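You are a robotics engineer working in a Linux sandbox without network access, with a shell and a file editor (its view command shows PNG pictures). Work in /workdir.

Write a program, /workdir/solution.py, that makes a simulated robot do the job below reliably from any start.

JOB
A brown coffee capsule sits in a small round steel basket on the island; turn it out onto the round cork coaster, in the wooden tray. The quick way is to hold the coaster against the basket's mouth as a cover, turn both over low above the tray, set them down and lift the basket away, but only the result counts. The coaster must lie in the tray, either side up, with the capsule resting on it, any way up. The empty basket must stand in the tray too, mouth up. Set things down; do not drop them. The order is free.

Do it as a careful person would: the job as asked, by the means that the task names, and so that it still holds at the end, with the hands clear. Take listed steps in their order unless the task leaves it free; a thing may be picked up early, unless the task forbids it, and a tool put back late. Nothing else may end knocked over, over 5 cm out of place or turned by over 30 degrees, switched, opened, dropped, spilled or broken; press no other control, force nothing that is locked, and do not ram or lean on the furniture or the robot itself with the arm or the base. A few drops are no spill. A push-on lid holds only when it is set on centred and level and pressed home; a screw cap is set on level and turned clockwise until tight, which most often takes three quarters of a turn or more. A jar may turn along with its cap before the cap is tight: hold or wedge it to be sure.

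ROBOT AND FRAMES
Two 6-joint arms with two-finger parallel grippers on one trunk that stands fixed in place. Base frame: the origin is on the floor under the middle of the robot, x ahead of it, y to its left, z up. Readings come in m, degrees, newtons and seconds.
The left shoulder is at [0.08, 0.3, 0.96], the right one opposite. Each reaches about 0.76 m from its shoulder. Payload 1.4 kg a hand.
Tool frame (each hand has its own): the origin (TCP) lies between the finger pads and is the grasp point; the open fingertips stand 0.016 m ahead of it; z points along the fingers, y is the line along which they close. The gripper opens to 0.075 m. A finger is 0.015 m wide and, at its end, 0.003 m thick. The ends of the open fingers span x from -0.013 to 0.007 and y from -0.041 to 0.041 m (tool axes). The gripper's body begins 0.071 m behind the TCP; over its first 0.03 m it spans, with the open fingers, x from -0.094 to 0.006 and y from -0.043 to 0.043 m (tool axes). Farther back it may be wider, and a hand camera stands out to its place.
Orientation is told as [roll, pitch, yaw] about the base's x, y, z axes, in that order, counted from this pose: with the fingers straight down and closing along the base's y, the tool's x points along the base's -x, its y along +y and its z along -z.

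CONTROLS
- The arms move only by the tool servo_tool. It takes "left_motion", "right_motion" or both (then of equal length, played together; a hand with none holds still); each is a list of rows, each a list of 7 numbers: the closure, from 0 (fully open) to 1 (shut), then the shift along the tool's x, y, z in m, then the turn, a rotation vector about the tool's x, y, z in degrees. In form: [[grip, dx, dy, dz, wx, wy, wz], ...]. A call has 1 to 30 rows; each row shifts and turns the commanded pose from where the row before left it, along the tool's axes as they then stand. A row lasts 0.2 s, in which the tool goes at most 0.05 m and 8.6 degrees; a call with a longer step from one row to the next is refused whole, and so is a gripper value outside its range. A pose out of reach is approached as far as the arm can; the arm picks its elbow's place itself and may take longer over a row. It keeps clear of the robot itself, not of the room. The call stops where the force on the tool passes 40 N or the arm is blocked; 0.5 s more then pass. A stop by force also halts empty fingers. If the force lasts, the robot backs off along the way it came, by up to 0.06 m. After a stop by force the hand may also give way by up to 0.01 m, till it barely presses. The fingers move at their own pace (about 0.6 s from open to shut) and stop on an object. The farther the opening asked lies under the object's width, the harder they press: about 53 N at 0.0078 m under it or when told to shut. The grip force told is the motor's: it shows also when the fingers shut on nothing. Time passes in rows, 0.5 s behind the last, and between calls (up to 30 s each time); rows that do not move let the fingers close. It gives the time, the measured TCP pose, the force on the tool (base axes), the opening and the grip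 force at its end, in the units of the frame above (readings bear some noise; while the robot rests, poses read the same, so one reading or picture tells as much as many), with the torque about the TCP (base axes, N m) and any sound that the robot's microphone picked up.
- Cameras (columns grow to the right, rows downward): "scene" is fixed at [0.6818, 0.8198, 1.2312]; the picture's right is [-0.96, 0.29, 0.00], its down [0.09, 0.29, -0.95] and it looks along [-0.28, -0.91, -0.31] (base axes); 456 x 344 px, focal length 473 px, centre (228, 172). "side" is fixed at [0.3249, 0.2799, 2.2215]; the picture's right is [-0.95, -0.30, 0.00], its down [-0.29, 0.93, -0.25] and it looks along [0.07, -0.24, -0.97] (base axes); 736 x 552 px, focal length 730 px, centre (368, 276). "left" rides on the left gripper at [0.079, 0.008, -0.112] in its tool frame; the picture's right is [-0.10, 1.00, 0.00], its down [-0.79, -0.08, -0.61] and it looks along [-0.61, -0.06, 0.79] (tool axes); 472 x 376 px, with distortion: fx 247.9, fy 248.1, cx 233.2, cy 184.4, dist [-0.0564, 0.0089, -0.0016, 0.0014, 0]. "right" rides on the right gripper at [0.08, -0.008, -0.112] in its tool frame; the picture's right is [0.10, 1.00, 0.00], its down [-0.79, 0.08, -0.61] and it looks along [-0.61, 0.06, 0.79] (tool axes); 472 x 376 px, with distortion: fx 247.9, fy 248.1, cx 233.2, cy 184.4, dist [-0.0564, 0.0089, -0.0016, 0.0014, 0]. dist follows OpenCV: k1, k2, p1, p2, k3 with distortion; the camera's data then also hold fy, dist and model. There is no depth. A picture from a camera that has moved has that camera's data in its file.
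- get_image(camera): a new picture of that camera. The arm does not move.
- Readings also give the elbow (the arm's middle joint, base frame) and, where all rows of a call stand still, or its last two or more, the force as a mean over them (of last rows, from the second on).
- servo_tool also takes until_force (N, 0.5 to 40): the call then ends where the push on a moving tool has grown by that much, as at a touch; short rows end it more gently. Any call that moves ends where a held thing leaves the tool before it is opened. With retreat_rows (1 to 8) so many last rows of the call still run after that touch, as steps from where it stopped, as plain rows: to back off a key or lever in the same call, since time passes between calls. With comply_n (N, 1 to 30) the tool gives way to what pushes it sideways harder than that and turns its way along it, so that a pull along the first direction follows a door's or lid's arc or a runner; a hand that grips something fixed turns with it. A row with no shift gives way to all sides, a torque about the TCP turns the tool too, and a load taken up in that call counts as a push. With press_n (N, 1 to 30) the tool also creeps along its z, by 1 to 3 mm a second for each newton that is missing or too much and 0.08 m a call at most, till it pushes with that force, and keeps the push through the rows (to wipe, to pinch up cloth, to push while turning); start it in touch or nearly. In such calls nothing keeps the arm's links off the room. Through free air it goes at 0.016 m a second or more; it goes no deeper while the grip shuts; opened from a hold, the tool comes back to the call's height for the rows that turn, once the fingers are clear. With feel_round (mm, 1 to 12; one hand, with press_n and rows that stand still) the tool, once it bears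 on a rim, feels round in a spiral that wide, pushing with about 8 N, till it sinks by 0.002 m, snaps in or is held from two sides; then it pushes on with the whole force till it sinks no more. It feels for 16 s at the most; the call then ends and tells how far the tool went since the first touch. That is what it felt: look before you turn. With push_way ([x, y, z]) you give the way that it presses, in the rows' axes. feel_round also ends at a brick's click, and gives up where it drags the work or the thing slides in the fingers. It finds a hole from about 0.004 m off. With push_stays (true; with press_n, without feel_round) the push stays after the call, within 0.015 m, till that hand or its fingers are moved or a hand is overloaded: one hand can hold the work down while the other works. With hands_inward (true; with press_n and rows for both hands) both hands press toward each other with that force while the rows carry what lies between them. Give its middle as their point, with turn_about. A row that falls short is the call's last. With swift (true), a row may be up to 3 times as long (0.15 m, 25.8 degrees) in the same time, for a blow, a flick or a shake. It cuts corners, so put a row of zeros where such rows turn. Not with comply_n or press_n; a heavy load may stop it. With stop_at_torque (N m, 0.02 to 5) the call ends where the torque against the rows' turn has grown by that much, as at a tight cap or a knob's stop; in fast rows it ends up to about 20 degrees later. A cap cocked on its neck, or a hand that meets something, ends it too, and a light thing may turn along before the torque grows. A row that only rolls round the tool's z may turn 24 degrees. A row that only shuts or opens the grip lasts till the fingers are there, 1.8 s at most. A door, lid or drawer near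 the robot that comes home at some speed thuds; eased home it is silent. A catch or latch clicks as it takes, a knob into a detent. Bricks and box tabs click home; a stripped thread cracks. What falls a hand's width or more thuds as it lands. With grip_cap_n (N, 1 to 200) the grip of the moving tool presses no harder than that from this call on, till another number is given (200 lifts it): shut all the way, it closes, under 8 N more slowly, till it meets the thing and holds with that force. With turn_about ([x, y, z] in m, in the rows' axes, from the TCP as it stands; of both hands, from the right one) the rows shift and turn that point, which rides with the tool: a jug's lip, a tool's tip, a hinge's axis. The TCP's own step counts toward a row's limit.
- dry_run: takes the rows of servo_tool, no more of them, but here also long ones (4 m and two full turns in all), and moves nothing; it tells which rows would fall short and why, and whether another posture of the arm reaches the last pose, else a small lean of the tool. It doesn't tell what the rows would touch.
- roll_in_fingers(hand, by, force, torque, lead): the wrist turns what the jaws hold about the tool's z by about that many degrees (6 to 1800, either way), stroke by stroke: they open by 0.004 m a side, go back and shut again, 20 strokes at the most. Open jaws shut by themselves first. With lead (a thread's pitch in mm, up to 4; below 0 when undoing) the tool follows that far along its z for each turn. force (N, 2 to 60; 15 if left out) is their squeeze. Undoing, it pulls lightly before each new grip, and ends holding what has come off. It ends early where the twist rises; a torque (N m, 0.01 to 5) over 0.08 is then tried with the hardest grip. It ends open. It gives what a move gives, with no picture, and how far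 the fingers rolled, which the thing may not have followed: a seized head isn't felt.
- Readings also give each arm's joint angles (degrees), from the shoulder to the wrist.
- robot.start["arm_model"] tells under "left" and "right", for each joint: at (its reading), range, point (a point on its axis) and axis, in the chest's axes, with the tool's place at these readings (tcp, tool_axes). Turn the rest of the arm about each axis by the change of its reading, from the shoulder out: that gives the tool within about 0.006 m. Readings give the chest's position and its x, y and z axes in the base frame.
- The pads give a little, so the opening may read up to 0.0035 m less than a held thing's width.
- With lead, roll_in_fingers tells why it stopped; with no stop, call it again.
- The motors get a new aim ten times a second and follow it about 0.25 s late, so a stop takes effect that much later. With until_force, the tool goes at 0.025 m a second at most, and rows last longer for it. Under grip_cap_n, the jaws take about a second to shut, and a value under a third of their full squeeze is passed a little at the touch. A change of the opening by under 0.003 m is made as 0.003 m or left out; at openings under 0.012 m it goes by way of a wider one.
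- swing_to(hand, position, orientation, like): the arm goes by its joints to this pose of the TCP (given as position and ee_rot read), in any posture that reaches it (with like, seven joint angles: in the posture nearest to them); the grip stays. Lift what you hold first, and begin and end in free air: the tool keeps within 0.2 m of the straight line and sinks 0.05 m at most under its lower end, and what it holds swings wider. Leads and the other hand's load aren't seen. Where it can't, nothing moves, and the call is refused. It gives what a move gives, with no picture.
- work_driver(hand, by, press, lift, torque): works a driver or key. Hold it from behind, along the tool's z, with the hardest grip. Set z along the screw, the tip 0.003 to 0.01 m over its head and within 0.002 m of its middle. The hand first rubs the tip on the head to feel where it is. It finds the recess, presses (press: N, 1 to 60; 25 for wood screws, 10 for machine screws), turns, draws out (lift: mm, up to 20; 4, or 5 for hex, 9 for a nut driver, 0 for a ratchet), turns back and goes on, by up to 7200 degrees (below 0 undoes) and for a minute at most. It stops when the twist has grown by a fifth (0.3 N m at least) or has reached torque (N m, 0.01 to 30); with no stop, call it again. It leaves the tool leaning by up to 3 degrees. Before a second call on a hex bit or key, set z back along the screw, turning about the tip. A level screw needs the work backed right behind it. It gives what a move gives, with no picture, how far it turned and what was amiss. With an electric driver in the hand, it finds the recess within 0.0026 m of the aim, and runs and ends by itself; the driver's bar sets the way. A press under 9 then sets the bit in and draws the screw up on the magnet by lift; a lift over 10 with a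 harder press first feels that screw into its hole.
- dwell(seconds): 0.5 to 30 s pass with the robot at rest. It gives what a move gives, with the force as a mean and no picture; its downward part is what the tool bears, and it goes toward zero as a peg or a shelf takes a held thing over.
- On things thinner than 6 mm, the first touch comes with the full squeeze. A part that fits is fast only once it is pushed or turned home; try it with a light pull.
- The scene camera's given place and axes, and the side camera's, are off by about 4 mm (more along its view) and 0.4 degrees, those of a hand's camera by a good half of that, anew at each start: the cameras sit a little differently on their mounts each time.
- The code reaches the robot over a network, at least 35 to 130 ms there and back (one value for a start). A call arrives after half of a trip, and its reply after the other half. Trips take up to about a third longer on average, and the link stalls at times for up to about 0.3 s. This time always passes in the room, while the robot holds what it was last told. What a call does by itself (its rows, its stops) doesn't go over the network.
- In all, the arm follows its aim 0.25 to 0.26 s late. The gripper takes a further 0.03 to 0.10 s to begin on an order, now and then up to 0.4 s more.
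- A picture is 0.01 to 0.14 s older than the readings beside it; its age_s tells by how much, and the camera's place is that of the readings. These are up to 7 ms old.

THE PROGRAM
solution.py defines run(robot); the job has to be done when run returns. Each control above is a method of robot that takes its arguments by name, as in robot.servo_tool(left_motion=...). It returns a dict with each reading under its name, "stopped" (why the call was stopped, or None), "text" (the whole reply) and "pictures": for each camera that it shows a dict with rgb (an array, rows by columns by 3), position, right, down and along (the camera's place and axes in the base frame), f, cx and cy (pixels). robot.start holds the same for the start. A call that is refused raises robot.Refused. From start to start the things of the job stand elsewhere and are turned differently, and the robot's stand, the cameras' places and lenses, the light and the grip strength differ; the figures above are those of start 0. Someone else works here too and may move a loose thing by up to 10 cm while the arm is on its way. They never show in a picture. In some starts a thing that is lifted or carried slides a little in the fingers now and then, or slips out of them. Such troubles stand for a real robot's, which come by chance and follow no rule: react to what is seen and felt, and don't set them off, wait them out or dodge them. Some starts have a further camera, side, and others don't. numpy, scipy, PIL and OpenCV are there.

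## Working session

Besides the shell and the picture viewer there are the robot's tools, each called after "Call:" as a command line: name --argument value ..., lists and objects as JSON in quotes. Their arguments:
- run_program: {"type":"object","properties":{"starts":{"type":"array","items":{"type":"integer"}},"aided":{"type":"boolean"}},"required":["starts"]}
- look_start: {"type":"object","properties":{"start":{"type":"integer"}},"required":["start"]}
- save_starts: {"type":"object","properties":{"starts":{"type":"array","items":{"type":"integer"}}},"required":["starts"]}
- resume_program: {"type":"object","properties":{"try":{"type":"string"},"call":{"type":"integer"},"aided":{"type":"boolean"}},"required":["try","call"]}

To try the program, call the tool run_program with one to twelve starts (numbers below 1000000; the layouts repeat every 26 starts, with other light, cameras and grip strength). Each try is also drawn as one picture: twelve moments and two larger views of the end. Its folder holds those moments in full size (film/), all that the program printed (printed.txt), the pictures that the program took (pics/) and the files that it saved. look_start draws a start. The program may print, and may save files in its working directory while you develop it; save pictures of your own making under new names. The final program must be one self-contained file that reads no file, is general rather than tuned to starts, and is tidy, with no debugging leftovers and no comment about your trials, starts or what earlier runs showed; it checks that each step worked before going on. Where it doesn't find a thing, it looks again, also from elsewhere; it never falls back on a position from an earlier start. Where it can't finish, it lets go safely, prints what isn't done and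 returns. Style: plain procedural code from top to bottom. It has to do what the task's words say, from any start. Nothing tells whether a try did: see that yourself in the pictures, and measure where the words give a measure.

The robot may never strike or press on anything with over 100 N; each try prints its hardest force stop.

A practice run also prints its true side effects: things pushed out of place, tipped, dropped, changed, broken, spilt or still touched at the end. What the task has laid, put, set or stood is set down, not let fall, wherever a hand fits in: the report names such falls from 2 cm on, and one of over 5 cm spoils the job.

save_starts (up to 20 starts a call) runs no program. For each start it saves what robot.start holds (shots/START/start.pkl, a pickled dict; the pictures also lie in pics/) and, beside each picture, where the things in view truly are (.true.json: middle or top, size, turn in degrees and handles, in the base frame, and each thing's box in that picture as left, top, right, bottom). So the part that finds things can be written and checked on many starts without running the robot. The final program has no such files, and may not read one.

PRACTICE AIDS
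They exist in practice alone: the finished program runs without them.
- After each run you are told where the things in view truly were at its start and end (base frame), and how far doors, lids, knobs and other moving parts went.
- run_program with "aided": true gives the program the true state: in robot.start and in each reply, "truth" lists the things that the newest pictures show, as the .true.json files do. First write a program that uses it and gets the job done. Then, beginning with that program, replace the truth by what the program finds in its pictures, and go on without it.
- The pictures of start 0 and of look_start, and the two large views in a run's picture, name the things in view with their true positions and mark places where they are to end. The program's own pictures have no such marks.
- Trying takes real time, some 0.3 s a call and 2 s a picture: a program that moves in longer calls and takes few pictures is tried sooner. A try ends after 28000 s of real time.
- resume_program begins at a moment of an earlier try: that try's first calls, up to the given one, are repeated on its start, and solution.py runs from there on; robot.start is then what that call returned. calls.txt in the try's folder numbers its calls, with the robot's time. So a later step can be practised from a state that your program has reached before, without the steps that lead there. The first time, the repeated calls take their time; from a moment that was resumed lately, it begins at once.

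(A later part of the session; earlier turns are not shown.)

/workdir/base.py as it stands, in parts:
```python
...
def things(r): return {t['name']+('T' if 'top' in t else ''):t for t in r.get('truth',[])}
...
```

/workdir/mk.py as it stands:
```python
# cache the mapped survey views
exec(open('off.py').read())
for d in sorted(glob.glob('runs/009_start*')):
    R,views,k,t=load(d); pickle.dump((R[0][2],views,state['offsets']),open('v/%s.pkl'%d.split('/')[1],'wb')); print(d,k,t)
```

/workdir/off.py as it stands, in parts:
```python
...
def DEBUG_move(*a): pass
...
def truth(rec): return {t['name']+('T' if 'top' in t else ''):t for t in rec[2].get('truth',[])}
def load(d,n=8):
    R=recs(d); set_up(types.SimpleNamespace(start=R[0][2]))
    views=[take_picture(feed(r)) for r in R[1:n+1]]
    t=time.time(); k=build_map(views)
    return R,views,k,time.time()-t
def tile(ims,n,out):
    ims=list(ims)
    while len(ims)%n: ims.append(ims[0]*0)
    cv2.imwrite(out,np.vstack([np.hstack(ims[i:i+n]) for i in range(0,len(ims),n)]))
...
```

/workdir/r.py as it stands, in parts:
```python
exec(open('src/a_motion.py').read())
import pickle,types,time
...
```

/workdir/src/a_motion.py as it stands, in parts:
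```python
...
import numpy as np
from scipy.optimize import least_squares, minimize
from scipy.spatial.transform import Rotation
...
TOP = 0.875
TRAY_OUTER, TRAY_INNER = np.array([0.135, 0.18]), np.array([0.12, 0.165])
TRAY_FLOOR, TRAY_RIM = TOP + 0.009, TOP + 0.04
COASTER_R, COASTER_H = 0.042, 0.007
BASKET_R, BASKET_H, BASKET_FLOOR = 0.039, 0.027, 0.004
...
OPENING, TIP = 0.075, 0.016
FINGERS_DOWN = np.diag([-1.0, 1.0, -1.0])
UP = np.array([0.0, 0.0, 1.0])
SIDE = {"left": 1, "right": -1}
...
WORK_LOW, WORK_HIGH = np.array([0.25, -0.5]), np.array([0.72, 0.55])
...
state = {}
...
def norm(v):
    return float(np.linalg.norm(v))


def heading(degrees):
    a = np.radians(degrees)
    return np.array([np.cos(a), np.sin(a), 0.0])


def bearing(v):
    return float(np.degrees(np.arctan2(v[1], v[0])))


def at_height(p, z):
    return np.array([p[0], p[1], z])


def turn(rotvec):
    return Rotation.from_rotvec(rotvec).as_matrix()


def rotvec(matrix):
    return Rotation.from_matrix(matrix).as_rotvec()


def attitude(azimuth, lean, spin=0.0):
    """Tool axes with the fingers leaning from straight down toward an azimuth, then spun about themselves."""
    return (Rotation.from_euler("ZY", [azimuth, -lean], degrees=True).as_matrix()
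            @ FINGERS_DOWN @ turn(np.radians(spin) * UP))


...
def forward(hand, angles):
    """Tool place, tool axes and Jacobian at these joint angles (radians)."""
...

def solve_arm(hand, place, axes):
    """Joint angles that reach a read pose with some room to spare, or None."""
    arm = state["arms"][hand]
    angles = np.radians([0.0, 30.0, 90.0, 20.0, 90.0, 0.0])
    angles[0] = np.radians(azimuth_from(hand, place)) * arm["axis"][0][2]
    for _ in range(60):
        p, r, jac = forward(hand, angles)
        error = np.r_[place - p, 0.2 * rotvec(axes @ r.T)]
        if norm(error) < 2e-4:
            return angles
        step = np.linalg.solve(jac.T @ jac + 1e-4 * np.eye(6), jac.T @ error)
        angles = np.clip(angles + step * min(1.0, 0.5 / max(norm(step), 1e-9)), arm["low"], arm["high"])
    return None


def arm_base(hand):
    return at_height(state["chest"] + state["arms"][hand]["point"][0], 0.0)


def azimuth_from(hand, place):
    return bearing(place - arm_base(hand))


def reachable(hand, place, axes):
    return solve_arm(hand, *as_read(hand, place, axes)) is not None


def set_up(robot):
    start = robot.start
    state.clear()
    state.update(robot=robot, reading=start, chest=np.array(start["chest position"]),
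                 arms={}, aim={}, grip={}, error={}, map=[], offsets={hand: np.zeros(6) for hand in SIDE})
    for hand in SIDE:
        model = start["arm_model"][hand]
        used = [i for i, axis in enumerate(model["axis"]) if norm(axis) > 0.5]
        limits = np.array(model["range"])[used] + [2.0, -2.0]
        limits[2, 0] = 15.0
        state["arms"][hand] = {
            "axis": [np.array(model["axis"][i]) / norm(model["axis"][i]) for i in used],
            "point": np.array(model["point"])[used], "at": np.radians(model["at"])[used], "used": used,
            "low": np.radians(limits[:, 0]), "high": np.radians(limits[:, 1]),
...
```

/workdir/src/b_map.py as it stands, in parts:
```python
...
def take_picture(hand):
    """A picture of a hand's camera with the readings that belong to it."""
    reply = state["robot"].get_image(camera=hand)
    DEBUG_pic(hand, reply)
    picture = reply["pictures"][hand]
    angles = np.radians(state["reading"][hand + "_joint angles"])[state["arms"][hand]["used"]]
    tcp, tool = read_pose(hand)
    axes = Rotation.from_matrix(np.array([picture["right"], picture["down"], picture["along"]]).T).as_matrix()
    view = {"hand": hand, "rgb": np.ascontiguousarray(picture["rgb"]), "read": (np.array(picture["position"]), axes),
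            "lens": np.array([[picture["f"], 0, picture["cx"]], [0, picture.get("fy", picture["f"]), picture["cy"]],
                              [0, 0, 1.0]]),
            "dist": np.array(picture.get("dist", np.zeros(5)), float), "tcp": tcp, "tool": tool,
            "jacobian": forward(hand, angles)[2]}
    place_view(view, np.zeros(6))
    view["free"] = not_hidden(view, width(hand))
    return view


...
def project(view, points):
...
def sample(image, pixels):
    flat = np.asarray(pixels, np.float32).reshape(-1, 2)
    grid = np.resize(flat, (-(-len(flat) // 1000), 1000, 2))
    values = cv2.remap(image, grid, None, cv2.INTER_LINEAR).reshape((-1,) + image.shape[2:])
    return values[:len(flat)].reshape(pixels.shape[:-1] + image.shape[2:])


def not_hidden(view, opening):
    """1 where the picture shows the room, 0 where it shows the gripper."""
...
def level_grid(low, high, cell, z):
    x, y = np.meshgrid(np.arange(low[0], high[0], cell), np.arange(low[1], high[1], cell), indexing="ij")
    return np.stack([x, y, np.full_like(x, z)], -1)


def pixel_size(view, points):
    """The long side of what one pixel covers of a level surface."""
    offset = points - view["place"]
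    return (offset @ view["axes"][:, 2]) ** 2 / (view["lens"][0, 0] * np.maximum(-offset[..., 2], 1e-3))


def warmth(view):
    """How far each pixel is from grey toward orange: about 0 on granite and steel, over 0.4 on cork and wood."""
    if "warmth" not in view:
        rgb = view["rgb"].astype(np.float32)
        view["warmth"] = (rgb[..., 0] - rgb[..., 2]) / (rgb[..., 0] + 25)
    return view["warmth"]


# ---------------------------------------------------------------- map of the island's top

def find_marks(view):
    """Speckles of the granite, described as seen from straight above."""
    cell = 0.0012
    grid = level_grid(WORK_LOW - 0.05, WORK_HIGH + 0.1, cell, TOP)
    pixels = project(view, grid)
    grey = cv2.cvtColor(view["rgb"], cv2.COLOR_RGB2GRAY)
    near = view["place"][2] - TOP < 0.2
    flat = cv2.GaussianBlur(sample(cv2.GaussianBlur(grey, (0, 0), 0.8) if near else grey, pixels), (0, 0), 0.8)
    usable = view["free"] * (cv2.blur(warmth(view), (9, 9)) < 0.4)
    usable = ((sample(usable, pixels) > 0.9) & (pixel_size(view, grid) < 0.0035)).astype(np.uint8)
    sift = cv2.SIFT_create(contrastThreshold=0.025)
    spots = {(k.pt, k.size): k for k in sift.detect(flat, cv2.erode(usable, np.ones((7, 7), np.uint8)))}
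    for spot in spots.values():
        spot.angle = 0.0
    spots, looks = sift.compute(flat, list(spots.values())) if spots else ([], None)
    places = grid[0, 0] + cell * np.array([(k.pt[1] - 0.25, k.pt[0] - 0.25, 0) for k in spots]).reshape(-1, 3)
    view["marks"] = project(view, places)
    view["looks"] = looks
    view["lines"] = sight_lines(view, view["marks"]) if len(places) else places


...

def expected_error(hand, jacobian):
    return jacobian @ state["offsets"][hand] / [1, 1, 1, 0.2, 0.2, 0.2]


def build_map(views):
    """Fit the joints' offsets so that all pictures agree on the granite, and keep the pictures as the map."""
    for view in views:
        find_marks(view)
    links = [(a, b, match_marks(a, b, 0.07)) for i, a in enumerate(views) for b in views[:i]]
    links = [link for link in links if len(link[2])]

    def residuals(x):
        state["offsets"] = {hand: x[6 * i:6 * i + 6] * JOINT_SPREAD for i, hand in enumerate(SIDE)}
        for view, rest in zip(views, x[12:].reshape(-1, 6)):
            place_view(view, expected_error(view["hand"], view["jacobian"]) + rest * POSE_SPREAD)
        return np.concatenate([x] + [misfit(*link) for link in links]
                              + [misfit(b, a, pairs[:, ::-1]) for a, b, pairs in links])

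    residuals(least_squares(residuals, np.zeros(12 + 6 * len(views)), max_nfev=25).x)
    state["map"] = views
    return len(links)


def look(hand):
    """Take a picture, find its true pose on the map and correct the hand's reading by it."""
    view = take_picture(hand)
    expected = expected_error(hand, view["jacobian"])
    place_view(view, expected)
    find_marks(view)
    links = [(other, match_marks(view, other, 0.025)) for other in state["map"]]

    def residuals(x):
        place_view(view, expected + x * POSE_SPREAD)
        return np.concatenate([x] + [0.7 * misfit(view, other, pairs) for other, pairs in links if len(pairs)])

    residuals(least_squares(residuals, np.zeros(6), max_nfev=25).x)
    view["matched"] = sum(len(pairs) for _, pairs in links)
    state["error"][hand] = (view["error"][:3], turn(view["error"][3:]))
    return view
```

View /workdir/v/t.png

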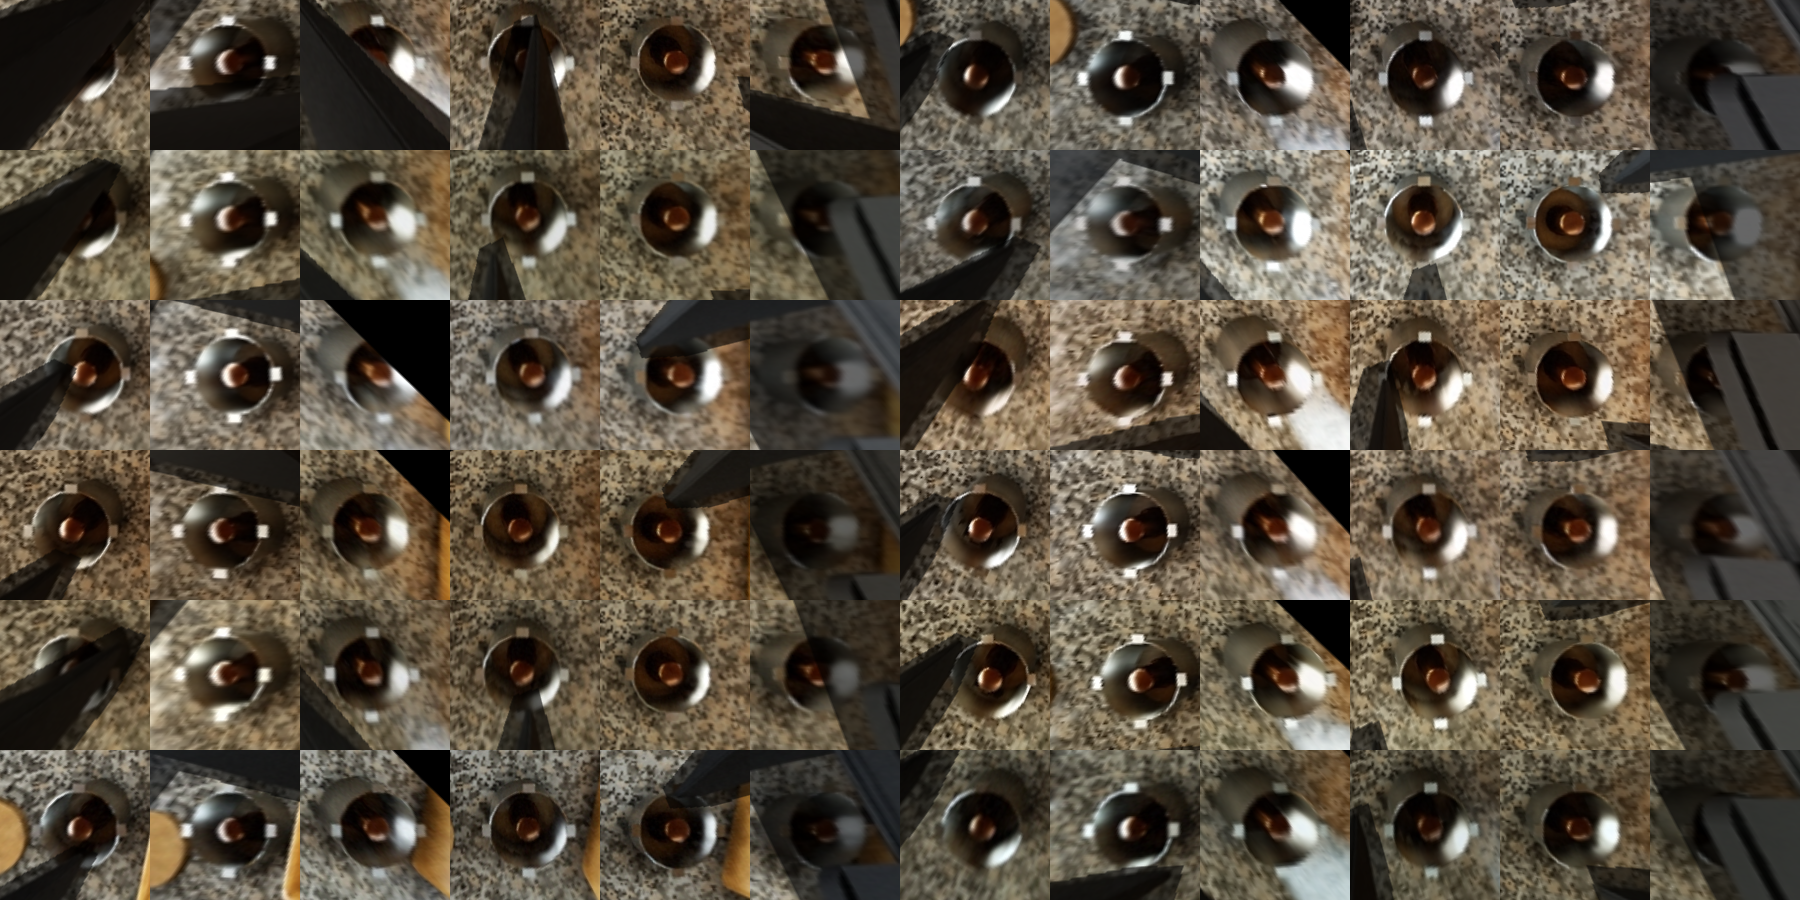

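```bash
cd /workdir && cat > t5.py <<'E'
exec(open('off.py').read())
st,views,offs=pickle.load(open('v/009_start0.pkl','rb')); set_up(types.SimpleNamespace(start=st))
a=state['arms']['left']; print(a['point'],np.array(a['axis']),a['tcp'],np.degrees(a['low']),np.degrees(a['high']),sep='\n')
for edge in (.305,.405):
  for al in (15,25):
    print('edge',edge,'alpha',al)
    for y in (-.4,-.34,-.28,-.22,-.16,-.1,-.04):
        out=[]
        for az in (-15,-20,-25,-30,-35,-40,-45):
            c=np.array([edge+.012,y,.88]); R=attitude(az,90-al,-90)
            qs=[solve_arm('left',c-heading(az)*d+UP*h,R) for d,h in((.03,0),(.08,0),(.08,.08))]
            out.append('   -    ' if any(q is None for q in qs) else '%4d/%3d'%tuple(np.degrees(qs[0][[5,4]])))
        print('  ',y,*out)
E
python3 t5.py
```

```text
[[ 0.06    0.3    -0.0409]
 [ 0.08    0.2998  0.    ]
 [ 0.1157  0.2995  0.2616]
 [ 0.3494  0.2974  0.1665]
 [ 0.3898  0.2971  0.0931]
 [ 0.3508  0.2977  0.0573]]
[[ 0.      0.     -1.    ]
 [ 0.0088  1.      0.    ]
 [ 0.0088  1.      0.    ]
 [ 0.0088  1.      0.    ]
 [ 0.9999 -0.0088  0.0136]
 [-0.0136 -0.0059  0.9999]]
[ 0.3086  0.2989 -0.0743]
[-146.  -86.   15.  -86.    4. -116.]
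[171. 116. 173.  86. 176. 116.]
edge 0.305 alpha 15
   -0.4    -        -      110/142  106/136  103/130  100/124   98/117
   -0.34    -        -      109/141  105/135  102/129   99/122   97/116
   -0.28    -        -      108/139  104/133  101/127   99/120   96/113
   -0.22    -        -      107/138  103/131  100/124   98/117   95/110
   -0.16    -        -      106/136  102/129   99/121   96/114   94/106
   -0.1    -      108/139  104/132  100/125   98/117   95/109   93/101
   -0.04    -      106/136  102/128    -        -        -        -    
edge 0.305 alpha 25
   -0.4    -        -        -        -      110/126  106/121  102/115
   -0.34    -        -        -        -      109/125  105/119  101/113
   -0.28    -        -        -        -      108/123  104/117  100/111
   -0.22    -        -        -      111/127  106/121  102/115   99/109
   -0.16    -        -        -      109/125  104/118  100/112   97/105
   -0.1    -        -        -      106/121  102/114   98/107   94/100
   -0.04    -        -      108/124  103/116   99/109   95/101   91/ 93
edge 0.405 alpha 15
   -0.4    -        -        -      101/127   99/121   97/115   95/108
   -0.34  111/143  107/137  103/131  101/125   98/119   96/112   94/106
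   -0.28  109/141  105/135  102/129  100/123   97/116   95/109   93/103
   -0.22  108/139  104/133  101/126   98/119   96/113   94/106   92/ 99
   -0.16  106/136  102/129   99/122   97/115   95/108   93/101   91/ 94
   -0.1  104/132  100/125   98/117   95/110   93/102   91/ 95   89/ 87
   -0.04  101/126   98/119   96/111   93/103   91/ 95   89/ 87   87/ 79
edge 0.405 alpha 25
   -0.4    -        -        -        -        -        -       98/107
   -0.34    -        -      111/128  107/122  103/116  100/110   97/104
   -0.28    -        -      109/126  105/120  102/114   98/108   95/102
   -0.22    -      112/129  107/123  103/117  100/111   97/104   93/ 98
   -0.16    -      109/126  105/119  101/113   98/107   94/100   91/ 93
   -0.1  111/128  106/121  102/115   99/108   95/101   92/ 94   89/ 88
   -0.04  107/123  103/116   99/109   95/102   92/ 95   88/ 87   85/ 80
```

```bash
cd /workdir && grep -n -A16 "def touch" base.py; ls runs; cut -c1-220 runs/007_start13/printed.txt | head -60
```

```text
47:def touch(robot,h,zmin,step=.004):
48-    for i in range(12):
49-        z0=pose(S['r'],h)[0][2]
50-        if z0<zmin: return None
51-        move(robot,h,S[h][0]-UP*step,step=.003,tag='touch')
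52-        z1=pose(S['r'],h)[0][2]
53-        if z0-z1<.0008 and z1-S[h][0][2]>.006: return z1
003_start3
004_start10
005_start19
006_start13
007_start13
008_start0
008_start1
009_start0
009_start1
009_start12
009_start13
009_start15
009_start16
009_start19
009_start2
009_start25
009_start4
009_start6
009_start8
    cork coaster [0.505, -0.284, 0.878] yaw -115.0 tilt 0 [0.875, 0.882]
    moka basket [0.46, -0.12, 0.888] yaw -90.0 tilt 0 [0.875, 0.902]
move    t=1.4 p=[ 0.2917 -0.3772  0.9801] err=[-2.   1.1 -4.6] re=[0.2 0.8 0.1] F=[1.3, 0.1, -1.9] w=0.0749 gf=0.0 q=[-15   3   0 101  76  90 -16] 
move    t=3.5 p=[ 0.5029 -0.2852  0.9808] err=[-2.1 -1.2  2.8] re=[ 0.1 -0.3  0.1] F=[-9.0, -0.8, -3.5] w=0.0488 gf=0.1 q=[ 3 30  0 66 65 97 20] 
move    t=4.8 p=[ 0.5556 -0.3003  0.9308] err=[-1.4  1.5  2.8] re=[-0.2 -0.3 -0.2] F=[-11.6, 0.1, -4.0] w=0.0488 gf=0.0 q=[ 1 44  0 54 62 97 19] 
move    t=6.2 p=[ 0.5576 -0.3009  0.9021] err=[0.6 0.9 4.1] re=[-0.3 -0.2 -0.2] F=[5.3, 0.7, 2.3] w=0.0488 gf=0.1 q=[ 1 45  0 60 56 97 18] 
touch   t=7.1 p=[ 0.5568 -0.3009  0.8973] err=[-0.2  0.9  3.3] re=[-0.3 -0.  -0.2] F=[2.0, -0.5, 1.0] w=0.0488 gf=0.0 q=[ 1 45  0 61 55 97 18] 
touch   t=8.1 p=[ 0.5569 -0.3011  0.8962] err=[-0.1  0.7  6.2] re=[-0.3 -0.2 -0.2] F=[5.9, 0.9, 4.2] w=0.0488 gf=0.0 q=[ 1 45  0 62 55 97 18] 
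touch   t=9.0 p=[ 0.557  -0.3007  0.896 ] err=[-0.   1.1 10. ] re=[-0.3 -0.2 -0.2] F=[5.0, -0.3, 4.7] w=0.0488 gf=0.1 q=[ 1 45  0 62 55 97 18] 
move    t=9.8 p=[ 0.5567 -0.301   0.8963] err=[-0.3  0.8  3.3] re=[-0.3 -0.2 -0.2] F=[-2.0, 1.7, 0.6] w=0.0488 gf=0.1 q=[ 1 45  0 62 55 97 18] 
    cork coaster [0.505, -0.284, 0.878] yaw -115.0 tilt 0 [0.875, 0.882]
move    t=12.4 p=[ 0.5213 -0.2888  0.8971] err=[11.6 -3.2  4.1] re=[-0.4 -2.4 -0.3] F=[5.7, -0.8, 2.7] w=0.0488 gf=0.1 q=[ 2 33  0 80 45 98 20] 
    cork coaster [0.486, -0.277, 0.878] yaw -117.0 tilt 0 [0.875, 0.882]
move    t=15.1 p=[ 0.4725 -0.2723  0.8967] err=[10.1 -2.9  3.7] re=[-0.6 -1.9 -0.2] F=[4.5, -0.4, 1.6] w=0.0488 gf=0.1 q=[ 5 23  0 96 41 99 23] 
    cork coaster [0.437, -0.262, 0.878] yaw -117.0 tilt 0 [0.875, 0.882]
move    t=17.7 p=[ 0.4257 -0.2555  0.8967] err=[10.6 -2.3  3.7] re=[-0.5 -1.8 -0.3] F=[4.0, 0.1, 3.3] w=0.0488 gf=0.0 q=[  8  14   0 108  38 100  26] 
    cork coaster [0.39, -0.246, 0.878] yaw -118.0 tilt 0 [0.875, 0.882]
move    t=20.3 p=[ 0.3791 -0.2378  0.8968] err=[11.3 -0.8  3.8] re=[-0.3 -2.  -0.2] F=[4.9, 0.5, 1.9] w=0.0488 gf=0.1 q=[ 13   5   0 118  37 101  30] 
    cork coaster [0.343, -0.229, 0.878] yaw -118.0 tilt 0 [0.875, 0.882]
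move    t=22.1 p=[ 0.354  -0.2287  0.897 ] err=[11.3 -0.3  4. ] re=[-0.1 -2.  -0.2] F=[3.8, -0.2, 1.1] w=0.0488 gf=0.1 q=[ 16   1   0 123  38 102  33] 
    cork coaster [0.318, -0.221, 0.878] yaw -119.0 tilt 0 [0.875, 0.882]
move    t=22.9 p=[ 0.3552 -0.2317  0.8962] err=[-1.7  1.6  3.2] re=[ 0.2 -0.4  0.1] F=[-5.4, 0.3, 1.2] w=0.0488 gf=0.0 q=[ 15   2   0 122  39 101  32] 
move    t=24.1 p=[ 0.3558 -0.2323  0.9493] err=[-1.1  1.  -3.7] re=[-0.1  0.8 -0. ] F=[-0.3, 0.1, -2.1] w=0.0488 gf=0.1 q=[ 14   0   0 111  53 101  32] 
    cork coaster [0.318, -0.221, 0.878] yaw -119.0 tilt 0 [0.875, 0.882]
move    t=26.7 p=[ 0.2975 -0.4999  0.9988] err=[-2.5  0.1 -1.2] re=[-0.5 -0.2 -0.2] F=[-5.1, 4.8, -4.1] w=0.0749 gf=0.1 q=[-39   8   0  90  71  87 -19] 
move    t=27.9 p=[0.2371 0.4629 1.021 ] err=[ 0.7 -0.1  1. ] re=[0.1 0.6 0.2] F=[3.6, 1.5, 2.9] w=0.0749 gf=0.1 q=[-45 -12   0 105  73  77 -43] 
move    t=32.0 p=[ 0.3333 -0.0465  1.0181] err=[-1.7  3.5 -1.9] re=[ 0.7  0.7 -0.3] F=[-3.4, 5.0, -2.7] w=0.0749 gf=0.2 q=[ 53   5   0 101  33 105  61] 
move    t=34.3 p=[ 0.256  -0.1819  0.958 ] err=[-1.4  4.1  0. ] re=[ 0.3  0.5 -0.2] F=[0.2, 6.6, -0.1] w=0.038 gf=0.1 q=[ 76  19   0 118 -12 131 114] 
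-20 10 left hand would fall short: row 3 (row 3: the arm would meet the robot's body; short by 0.003 m and 1.0 degrees; no clear posture reaches the last pose from here; it does with the tool turned by [-2.0
-20 15 every row is in reach
-20 20 left hand would fall short: row 2 (row 2: joint 6 at its end (1 is at the shoulder); short by 0.031 m and 5.0 degrees; no clear posture reaches the last pose from here; it does with the tool turned by
-20 25 left hand would fall short: row 1, 2 (row 1: joint 6 at its end (1 is at the shoulder); short by 0.009 m and 2.0 degrees; no clear posture reaches the last pose from here; it does with the tool turned
-20 30 left hand would fall short: row 1, 2 (row 1: joint 6 at its end (1 is at the shoulder); short by 0.017 m and 3.0 degrees; no clear posture reaches the last pose from here; it does with the tool turned
-30 10 every row is in reach
-30 15 every row is in reach
-30 20 every row is in reach
-30 25 every row is in reach
-30 30 every row is in reach
-45 10 every row is in reach
-45 15 every row is in reach
-45 20 every row is in reach
-45 25 every row is in reach
-45 30 every row is in reach
```

```bash
cd /workdir && python3 - <<'E'
s=open('src/a_motion.py').read()
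a=s.index('def solve_arm'); 
head=s[:a].replace("from scipy.optimize import least_squares, minimize","from scipy.optimize import least_squares")
tail='''def solve_arm(hand, place, axes):
    """Joint angles for a read pose, and whether they reach it with some room to spare."""
    arm = state["arms"][hand]
    angles = np.radians([0.0, 30.0, 90.0, 20.0, 90.0, 0.0])
    angles[0] = np.radians(azimuth_from(hand, place)) * arm["axis"][0][2]
    for _ in range(40):
        p, r, jac = forward(hand, angles)
        error = np.r_[place - p, 0.2 * rotvec(axes @ r.T)]
        if norm(error) < 2e-4:
            return angles, True
        step = np.linalg.solve(jac.T @ jac + 1e-4 * np.eye(6), jac.T @ error)
        angles = np.clip(angles + step * min(1.0, 0.5 / max(norm(step), 1e-9)), arm["low"], arm["high"])
    return angles, False


def azimuth_from(hand, place):
    return bearing(place - state["chest"] - state["arms"][hand]["point"][0])


def expected_error(hand, jacobian):
    """How far the joints' offsets put the tool from its reading: a shift and a turn about the TCP."""
    return jacobian @ state["offsets"][hand] / [1, 1, 1, 0.2, 0.2, 0.2]


def error_at(hand, angles):
    return expected_error(hand, forward(hand, angles)[2]) + state["rest"][hand]


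def plan(hand, place, axes):
    """The joint angles and the read pose that bring the tool to a true pose, or None if it is out of reach."""
    error = error_at(hand, solve_arm(hand, place, axes)[0])
    pose = place - error[:3], turn(-error[3:]) @ axes
    angles, reached = solve_arm(hand, *pose)
    return (angles, pose) if reached else None


def reachable(hand, places, axes):
    return all(plan(hand, place, axes) is not None for place in places)


def set_up(robot):
    start = robot.start
    state.clear()
    state.update(robot=robot, reading=start, chest=np.array(start["chest position"]), arms={}, aim={}, grip={},
                 offsets={}, rest={}, granite={}, map=[])
    for hand in SIDE:
        model = start["arm_model"][hand]
        used = [i for i, axis in enumerate(model["axis"]) if norm(axis) > 0.5]
        limits = np.array(model["range"])[used] + [2.0, -2.0]
        limits[2, 0] = 15.0
        state["arms"][hand] = {
            "axis": [np.array(model["axis"][i]) / norm(model["axis"][i]) for i in used],
            "point": np.array(model["point"])[used], "at": np.radians(model["at"])[used], "used": used,
            "low": np.radians(limits[:, 0]), "high": np.radians(limits[:, 1]),
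            "tcp": np.array(model["tcp"]), "tool": Rotation.from_matrix(np.array(model["tool_axes"]).T).as_matrix()}
        state["aim"][hand], state["grip"][hand] = read_pose(hand), 0.0
        state["offsets"][hand], state["rest"][hand], state["granite"][hand] = np.zeros(6), np.zeros(6), np.zeros(2)


# ---------------------------------------------------------------- motion

def read_pose(hand):
    reading = state["reading"]
    axes = Rotation.from_euler("xyz", reading[hand + "_ee_rot"], degrees=True).as_matrix() @ FINGERS_DOWN
    return np.array(reading[hand + "_position"]), axes


def joint_angles(hand):
    return np.radians(state["reading"][hand + "_joint angles"])[state["arms"][hand]["used"]]


def width(hand):
    return state["reading"][hand + "_width"]


def corrected(hand, pose):
    error = error_at(hand, joint_angles(hand))
    return pose[0] + error[:3], turn(error[3:]) @ pose[1]


def true_pose(hand):
    return corrected(hand, read_pose(hand))


def true_aim(hand):
    return corrected(hand, state["aim"][hand])


def play(hand, poses, grips=None, **options):
    """Send the hand through read poses, one a row. False if it was stopped or fell short."""
    grips = [state["grip"][hand]] * len(poses) if grips is None else grips
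    for first in range(0, len(poses), 30):
        place, axes = state["aim"][hand]
        rows = []
        for (p, r), grip in zip(poses[first:first + 30], grips[first:first + 30]):
            rows.append([float(v) for v in (grip, *(axes.T @ (p - place)), *np.degrees(rotvec(axes.T @ r)))])
            place, axes = p, r
        state["reading"] = state["robot"].servo_tool(**{hand + "_motion": rows}, **options)
        state["aim"][hand], state["grip"][hand] = (place, axes), rows[-1][0]
        DEBUG_move(hand)
        if state["reading"]["stopped"] or norm(read_pose(hand)[0] - place) > 0.035:
            state["aim"][hand] = read_pose(hand)
            return False
    return True


def glide(hand, place, axes, step=0.02, opening=None, **options):
    """Straight line to a read pose; the fingers go to an opening meanwhile."""
    p0, r0 = state["aim"][hand]
    swing = rotvec(axes @ r0.T)
    count = max(1, np.ceil(norm(place - p0) / step), np.ceil(np.degrees(norm(swing)) / min(7.0, 400 * step)))
    shares = np.linspace(0, 1, int(count) + 1)[1:]
    first = state["grip"][hand]
    last = first if opening is None else np.clip(1 - opening / OPENING, 0, 1)
    return play(hand, [(p0 + (place - p0) * t, turn(swing * t) @ r0) for t in shares],
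                list(np.clip(first + (last - first) * shares, 0, 1)), **options)


def move(hand, place, axes, **options):
    """Straight line to a true pose."""
    goal = plan(hand, place, axes)
    return goal is not None and glide(hand, *goal[1], **options)


def nudge(hand, shift, **options):
    place, axes = state["aim"][hand]
    return glide(hand, place + shift, axes, **options)


def set_opening(hand, opening, **options):
    return nudge(hand, np.zeros(3), opening=opening, **options)


def settle(hand, place, within=0.0015):
    """Take up the lag of the soft joints till the tool stands at a true place."""
    for _ in range(3):
        lag = place - true_pose(hand)[0]
        if norm(lag) < within:
            break
        lead = true_aim(hand)[0] - place
        nudge(hand, np.clip(lead + 0.8 * lag, -0.012, 0.012) - lead, step=0.006)
    return norm(place - true_pose(hand)[0]) < 0.005


def touch_down(hand, lowest):
    """Lower the tool in small steps till it no longer follows. False if it met nothing above a height."""
    while true_pose(hand)[0][2] > lowest:
        before = read_pose(hand)[0][2]
        if not nudge(hand, -0.003 * UP):
            return False
        height = read_pose(hand)[0][2]
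        if before - height < 0.0008 and height - state["aim"][hand][0][2] > 0.0065:
            return nudge(hand, (height - 0.003 - state["aim"][hand][0][2]) * UP)
    return False


def travel(hand, place, axes):
    """Free move by the joints, for a hand that is clear above the things."""
    state["rest"][hand] = np.zeros(6)
    goal = plan(hand, place, axes)
    if goal is None:
        return False
    now, floor = joint_angles(hand), min(read_pose(hand)[0][2], goal[1][0][2])
    path = [forward(hand, now + (goal[0] - now) * t)[:2] for t in np.linspace(0, 1, 151)[1:-1]]
    path = [(at_height(p, max(p[2], floor)), r) for p, r in path] + [goal[1]]
    poses = [state["aim"][hand]]
    for pose, following in zip(path, path[1:]):
        if norm(following[0] - poses[-1][0]) > 0.04 or np.degrees(norm(rotvec(following[1] @ poses[-1][1].T))) > 7.5:
            poses.append(pose)
    return play(hand, poses[1:] + path[-1:])
'''
open('src/a_motion.py','w').write(head+tail)

s=open('src/b_map.py').read()
s=s.replace('''    angles = np.radians(state["reading"][hand + "_joint angles"])[state["arms"][hand]["used"]]
''','').replace('forward(hand, angles)[2]}','forward(hand, joint_angles(hand))[2]}')
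s=s.replace('''    view["free"] = not_hidden(view, width(hand))
''','''    view["free"] = not_hidden(view, width(hand))
    add_shades(view)
''')
s=s[:s.index('def warmth')]+'''def add_shades(view):
    """The picture as logarithms: how light each pixel is, and how much yellower and redder than the granite."""
    red, green, blue = cv2.split(np.log(cv2.GaussianBlur(view["rgb"].astype(np.float32), (0, 0), 0.6) + 12))
    yellow, reddish = state["granite"][view["hand"]].astype(np.float32)
    view.update(light=green, yellow=green - blue - yellow, red=red - green - reddish)
    view["wood"] = np.clip((view["yellow"] - 0.08) / 0.2, 0, 1)


'''+s[s.index('# ---------------------------------------------------------------- map of'):]
s=s.replace('(cv2.blur(warmth(view), (9, 9)) < 0.4)','(cv2.blur(view["yellow"], (9, 9)) < 0.4)')
s=s.replace('''def expected_error(hand, jacobian):
    return jacobian @ state["offsets"][hand] / [1, 1, 1, 0.2, 0.2, 0.2]


''','')
s=s.replace('''    for view in views:
        find_marks(view)
    links''','''    for view in views:
        find_marks(view)
    for hand in SIDE:
        own = [view for view in views if view["hand"] == hand and len(view["marks"])]
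        state["granite"][hand] += [np.median(np.concatenate([sample(cv2.blur(view[name], (7, 7)), view["marks"])
                                                             for view in own])) for name in ("yellow", "red")]
    for view in views:
        add_shades(view)
    links''')
s=s.replace('''    state["error"][hand] = (view["error"][:3], turn(view["error"][3:]))
''','''    state["rest"][hand] = view["error"] - expected
''')
open('src/b_map.py','w').write(s)
E
cat > src/c_find.py <<'E'


# ---------------------------------------------------------------- finding the things

def from_above(views, name, grid):
    """One shade of the pictures laid out on a level grid, and where any of them shows it."""
    total, weight = np.zeros(grid.shape[:2]), np.zeros(grid.shape[:2])
    for view in views:
        pixels, size = project(view, grid), np.maximum(pixel_size(view, grid), 0.001)
        share = (sample(view["free"], pixels) > 0.9) * (size < 0.007) / size ** 2
        total += share * sample(view[name], pixels)
        weight += share
    return total / np.maximum(weight, 1.0), (weight > 0).astype(float)


def area_mean(layer, shape, least=0.4):
    """The mean of a laid-out shade over a shape round each cell; nan where too little of the shape is seen."""
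    kernel = shape / shape.sum()
    total, seen = (cv2.filter2D(part, -1, kernel, borderType=cv2.BORDER_CONSTANT) for part in layer)
    return np.where(seen > least, total / np.maximum(seen, 1e-6), np.nan)


def ring(inner, outer, cell):
    steps = np.arange(-int(outer / cell), int(outer / cell) + 1) * cell
    distance = np.hypot(steps[:, None], steps)
    return (distance >= inner) & (distance <= outer)


def best_cell(grid, score):
    score = np.nan_to_num(score, nan=-9.0)
    index = np.unravel_index(np.argmax(score), score.shape)
    return grid[index], float(score[index])


def circle(radius):
    normals = np.array([heading(a) for a in np.arange(0, 360, 6)])
    return radius * normals, normals


def rectangle(half, yaw):
    sides = [(half[i] * heading(yaw + a) + t * half[1 - i] * heading(yaw + a + 90), heading(yaw + a))
             for i, a in ((0, 0), (1, 90), (0, 180), (1, 270)) for t in np.linspace(-0.85, 0.85, 16)]
    return tuple(np.array(sides).transpose(1, 0, 2))


def fit_outline(views, name, centre, outline, heights, reach, sign=1):
    """Shift an upright thing's outline to where a shade falls most across it (sign 0: changes most)."""
    points, normals = outline
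    for span, gap in ((reach, max(reach / 3, 0.002)), (reach / 4, max(reach / 8, 0.0012))):
        grid = level_grid(centre - span, centre + 1.01 * span, span / 6, 0.0)
        total, count = np.zeros(grid.shape[:2]), np.zeros(grid.shape[:2])
        for view in views:
            facing = ((view["place"] - centre - points) * normals).sum(1) > 0
            rim = grid[:, :, None] + points + np.where(facing, *heights)[:, None] * UP
            inner, outer = project(view, rim - gap * normals), project(view, rim + gap * normals)
            seen = (sample(view["free"], inner) * sample(view["free"], outer) > 0.9).all((0, 1))
            share = seen / np.maximum(pixel_size(view, at_height(centre, heights[1]) + points), 0.001) ** 2
            fall = sample(view[name], inner) - sample(view[name], outer)
            if sign == 0:
                fall = np.minimum(np.abs(fall + np.roll(fall, 1, 2) + np.roll(fall, -1, 2)) / 3, 0.6)
            total += (sign or 1) * fall @ share
            count += share.sum()
        if not count.any():
            return centre, 0.0
        centre, score = best_cell(grid, total / count)
    return centre, score


def find_tray(views):
    """The tray's middle and the bearing of its short side, or None."""
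    cell = 0.005
    grid = level_grid(WORK_LOW - 0.15, WORK_HIGH + 0.15, cell, TRAY_RIM - 0.01)
    wood = from_above(views, "wood", grid)
    around = level_grid([-0.27, -0.27], [0.271, 0.271], cell, 0.0)
    within = ((grid[..., :2] > WORK_LOW) & (grid[..., :2] < WORK_HIGH - 0.07)).all(-1)
    found = []
    for yaw in range(-90, 90, 3):
        beyond = (np.abs(around @ np.array([heading(yaw), heading(yaw + 90)]).T) - TRAY_OUTER).max(-1)
        score = area_mean(wood, beyond < -0.005) - area_mean(wood, (beyond > 0.008) & (beyond < 0.03), 0.25)
        found.append((*best_cell(grid, np.where(within, score, np.nan)), yaw))
    centre, score, yaw = max(found, key=lambda item: item[1])
    DEBUG("tray", centre, score, yaw)
    if score < 0.45:
        return None
    fits = [(*fit_outline(views, "wood", centre, rectangle(TRAY_OUTER, a), (TOP, TRAY_RIM), 0.018), a)
            for a in yaw + np.arange(-4, 4.1, 1.0)]
    centre, _, yaw = max(fits, key=lambda item: item[1])
    return centre, yaw


def inside_tray(points):
    """How far points lie inside the tray's inner walls; below 0 if they are outside."""
    centre, yaw = state["tray"]
    return (TRAY_INNER - np.abs((points - centre) @ np.array([heading(yaw), heading(yaw + 90)]).T)).min(-1)


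def find_coaster_on_island(views):
    cell = 0.002
    grid = level_grid(WORK_LOW - 0.03, WORK_HIGH + 0.05, cell, TOP + COASTER_H)
    wood = from_above(views, "wood", grid)
    centre, score = best_cell(grid, area_mean(wood, ring(0, 0.04, cell), 0.6) - area_mean(wood, ring(0.047, 0.06, cell)))
    DEBUG("coaster", centre, score)
    if score < 0.5:
        return None
    return fit_outline(views, "wood", centre, circle(COASTER_R), (TOP, TOP + COASTER_H), 0.009)[0]


def find_basket_on_island(views):
    cell = 0.002
    grid = level_grid(WORK_LOW, WORK_HIGH + 0.05, cell, TOP + BASKET_H)
    light = from_above(views, "light", grid)
    score = area_mean(light, ring(0.05, 0.07, cell)) - area_mean(light, ring(0, 0.032, cell), 0.6)
    red = from_above(views, "red", grid)
    score += area_mean(red, ring(0, 0.012, cell)) - 2 * np.abs(area_mean(red, ring(0.045, 0.06, cell)))
    centre, score = best_cell(grid, score)
    DEBUG("basket", centre, score)
    if score < 0.5:
        return None
    return fit_outline(views, "light", centre, circle(BASKET_R - 0.001), [TOP + BASKET_H] * 2, 0.015, 0)[0]


def find_edge(views):
    """A point of the island's near edge and the direction inward, from where the granite's speckles end."""
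    cell, found = 0.001, []
    grid = level_grid([WORK_LOW[0] - 0.03, -0.42], [WORK_LOW[0] + 0.27, 0.0], cell, TOP)
    middle = grid[0, :, 1].mean()
    rough, seen = np.zeros(grid.shape[:2]), np.zeros(grid.shape[:2])
    for view in views:
        light, shown = from_above([view], "light", grid)
        shown = shown * (pixel_size(view, grid) < 0.003) * (cv2.blur(from_above([view], "wood", grid)[0], (9, 9)) < 0.6)
        shown = cv2.erode(shown, np.ones((1, 7), np.uint8))
        rough += shown * np.minimum(np.abs(np.roll(light, 2, 1) - np.roll(light, -2, 1)), 0.2)
        seen += shown
    for slope in np.arange(-0.09, 0.091, 0.006):
        shear = np.array([[1, 0, 0], [slope, 1, -slope * grid.shape[1] / 2]])
        sums = [cv2.warpAffine(part, shear, grid.shape[1::-1], flags=cv2.INTER_LINEAR | cv2.WARP_INVERSE_MAP).sum(1)
                for part in (rough, seen)]
        band = np.convolve(sums[0], np.ones(8), "valid") / np.maximum(np.convolve(sums[1], np.ones(8), "valid"), 1e-6)
        band[np.convolve(sums[1], np.ones(8), "valid") < 400] = np.nan
        rise = np.nan_to_num(band[8:] - band[:-8], nan=-1.0)
        found.append((rise.max(), grid[0, 0, 0] + (np.argmax(rise) + 7.5) * cell, slope))
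    rise, x, slope = max(found)
    DEBUG("edge", rise, x, slope)
    return (np.array([x, middle, 0.0]), heading(-np.degrees(slope))) if rise > 0.03 else None
E
python3 mk.py >/dev/null; sed -i "s/state\['offsets'\]),open/state['offsets'],state['granite']),open/" mk.py; python3 mk.py | cut -c1-30 | tr '\n' ' '
cat > t6.py <<'E'
exec(open('off.py').read())
L=[]
def DEBUG(*a): L.append(a)
for f in sorted(glob.glob('v/009*.pkl')):
    st,views,offs,gr=pickle.load(open(f,'rb')); T=truth((0,0,st)); set_up(types.SimpleNamespace(start=st)); L.clear()
    c=np.array(T['cork coaster']['centre']); tr=np.array(T['wooden tray']['centre']); b=np.array(T['moka basket']['centre'])
    t=time.time(); ft=find_tray(views); t1=time.time(); fc=find_coaster_on_island(views); t2=time.time(); fb=find_basket_on_island(views); t3=time.time(); fe=find_edge(views[6:]); t4=time.time()
    e=lambda a,b:None if a is None else ((a-b)[:2]*1e3).round(1)
    print(f[6:-4],'tray',e(ft[0],tr),round((ft[1]-T['wooden tray']['yaw'])%180-90,1),'%.2f'%L[0][2],'coaster',e(fc,c),'%.2f'%L[1][2],'basket',e(fb,b),'%.2f'%L[2][2],'edge %.1f %.1f %.3f'%((L[3][2]-b[0]+.155)*1e3,np.degrees(L[3][3]),L[3][1]),np.diff([t,t1,t2,t3,t4]).round(1))
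E
python3 t6.py
```

```text
runs/009_start0 14 2.914563179 runs/009_start1 20 3.679038524 runs/009_start12 19 4.50037622 runs/009_start13 21 3.44836068 runs/009_start15 18 3.09940838 runs/009_start16 21 2.92474222 runs/009_start19 23 4.40182065 runs/009_start2 20 3.775727510 runs/009_start25 20 3.02477908 runs/009_start4 18 4.079857349 runs/009_start6 22 3.115111827 runs/009_start8 20 3.647292137 start0 tray [-10.5   6. ] 0.0 0.79 coaster [-12.5   1.1] 0.96 basket [-12.4   1.6] 1.54 edge -7.5 0.0 0.094 [0.8 0.1 0.2 0.1]
start1 tray [0.8 5. ] 0.0 0.84 coaster [2.8 0.1] 0.99 basket [-258.6  305.9] 1.60 edge 9.5 0.0 0.089 [0.8 0.1 0.2 0.1]
start12 tray [-11.    6.8] 1.0 0.67 coaster [-3.  5.] 0.94 basket [-255.3  368.4] 1.64 edge 3.5 -0.7 0.072 [0.8 0.1 0.2 0.1]
start13 tray [ 3.  -1.5] -1.0 0.72 coaster [-3.6 -2.2] 0.94 basket [ 293.7 -269.2] 1.66 edge 4.5 1.0 0.061 [0.8 0.1 0.2 0.1]
start15 tray [-10.    9.5] 3.0 0.85 coaster [6.  5.9] 0.94 basket [ 283.3 -238.1] 1.75 edge 14.5 -2.1 0.052 [0.8 0.1 0.2 0.1]
start16 tray [3.8 3.3] 0.0 0.77 coaster [5.  0.9] 0.91 basket [ 3.6 -0.4] 1.61 edge 8.5 0.0 0.108 [0.8 0.1 0.2 0.1]
start19 tray [ 7.  -2.7] 0.0 0.75 coaster [ 5.  -4.7] 0.97 basket [ 303.7 -268.9] 1.58 edge 12.5 0.3 0.058 [0.8 0.1 0.2 0.1]
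start2 tray [1.8 7.5] 1.0 0.66 coaster [8.2 3.8] 0.96 basket [-263.1  304.6] 1.56 edge 15.5 -0.7 0.073 [0.8 0.1 0.2 0.1]
start25 tray [ 1.8 -5.7] 0.0 0.69 coaster [-1.  -2.4] 0.97 basket [-1.  -3.6] 1.63 edge 5.5 0.3 0.076 [0.8 0.1 0.2 0.1]
start4 tray [-5. 16.] 2.0 0.77 coaster [11.5 15.3] 0.94 basket [-262.8  305.3] 1.59 edge 20.5 -2.4 0.068 [0.8 0.1 0.2 0.1]
start6 tray [5.3 4.3] 0.0 0.80 coaster [5.3 3.1] 0.98 basket [4.5 3. ] 1.53 edge 12.5 0.0 0.057 [0.8 0.1 0.2 0.1]
start8 tray [-1.   9.5] 1.0 0.73 coaster [6.5 6.1] 0.97 basket [-298.8  321.5] 1.41 edge 12.5 -0.7 0.103 [0.8 0.1 0.2 0.1]
```

```bash
cd /workdir && cat > t7.py <<'E'
exec(open('off.py').read())
ims=[]
for f in sorted(glob.glob('v/009*.pkl'))[:6]:
    st,views,offs,gr=pickle.load(open(f,'rb')); T=truth((0,0,st)); set_up(types.SimpleNamespace(start=st))
    p,n=find_edge(views[6:])
    for v in views[6:]:
        G=level_grid([p[0]-.03,-.35],[p[0]+.0299,-.05],.0005,TOP); im=sample(v['rgb'],project(v,G))[...,::-1].copy()[:120]
        im=(255*(im/255.)**.7).astype(np.uint8)
        for y in range(0,600,40):
            x=p[0]-(G[0,y,1]-p[1])*n[1]/n[0]; r=int(round((x-G[0,0,0])/.0005)); im[r,y:y+10]=(0,255,0)
        cv2.putText(im,'%.3f %.3f'%(v['place'][0],p[0]),(5,15),0,.5,(255,0,0)); ims.append(im)
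tile(ims,2,'v/t.png')
E
python3 t7.py
```

```text
(no output)
```

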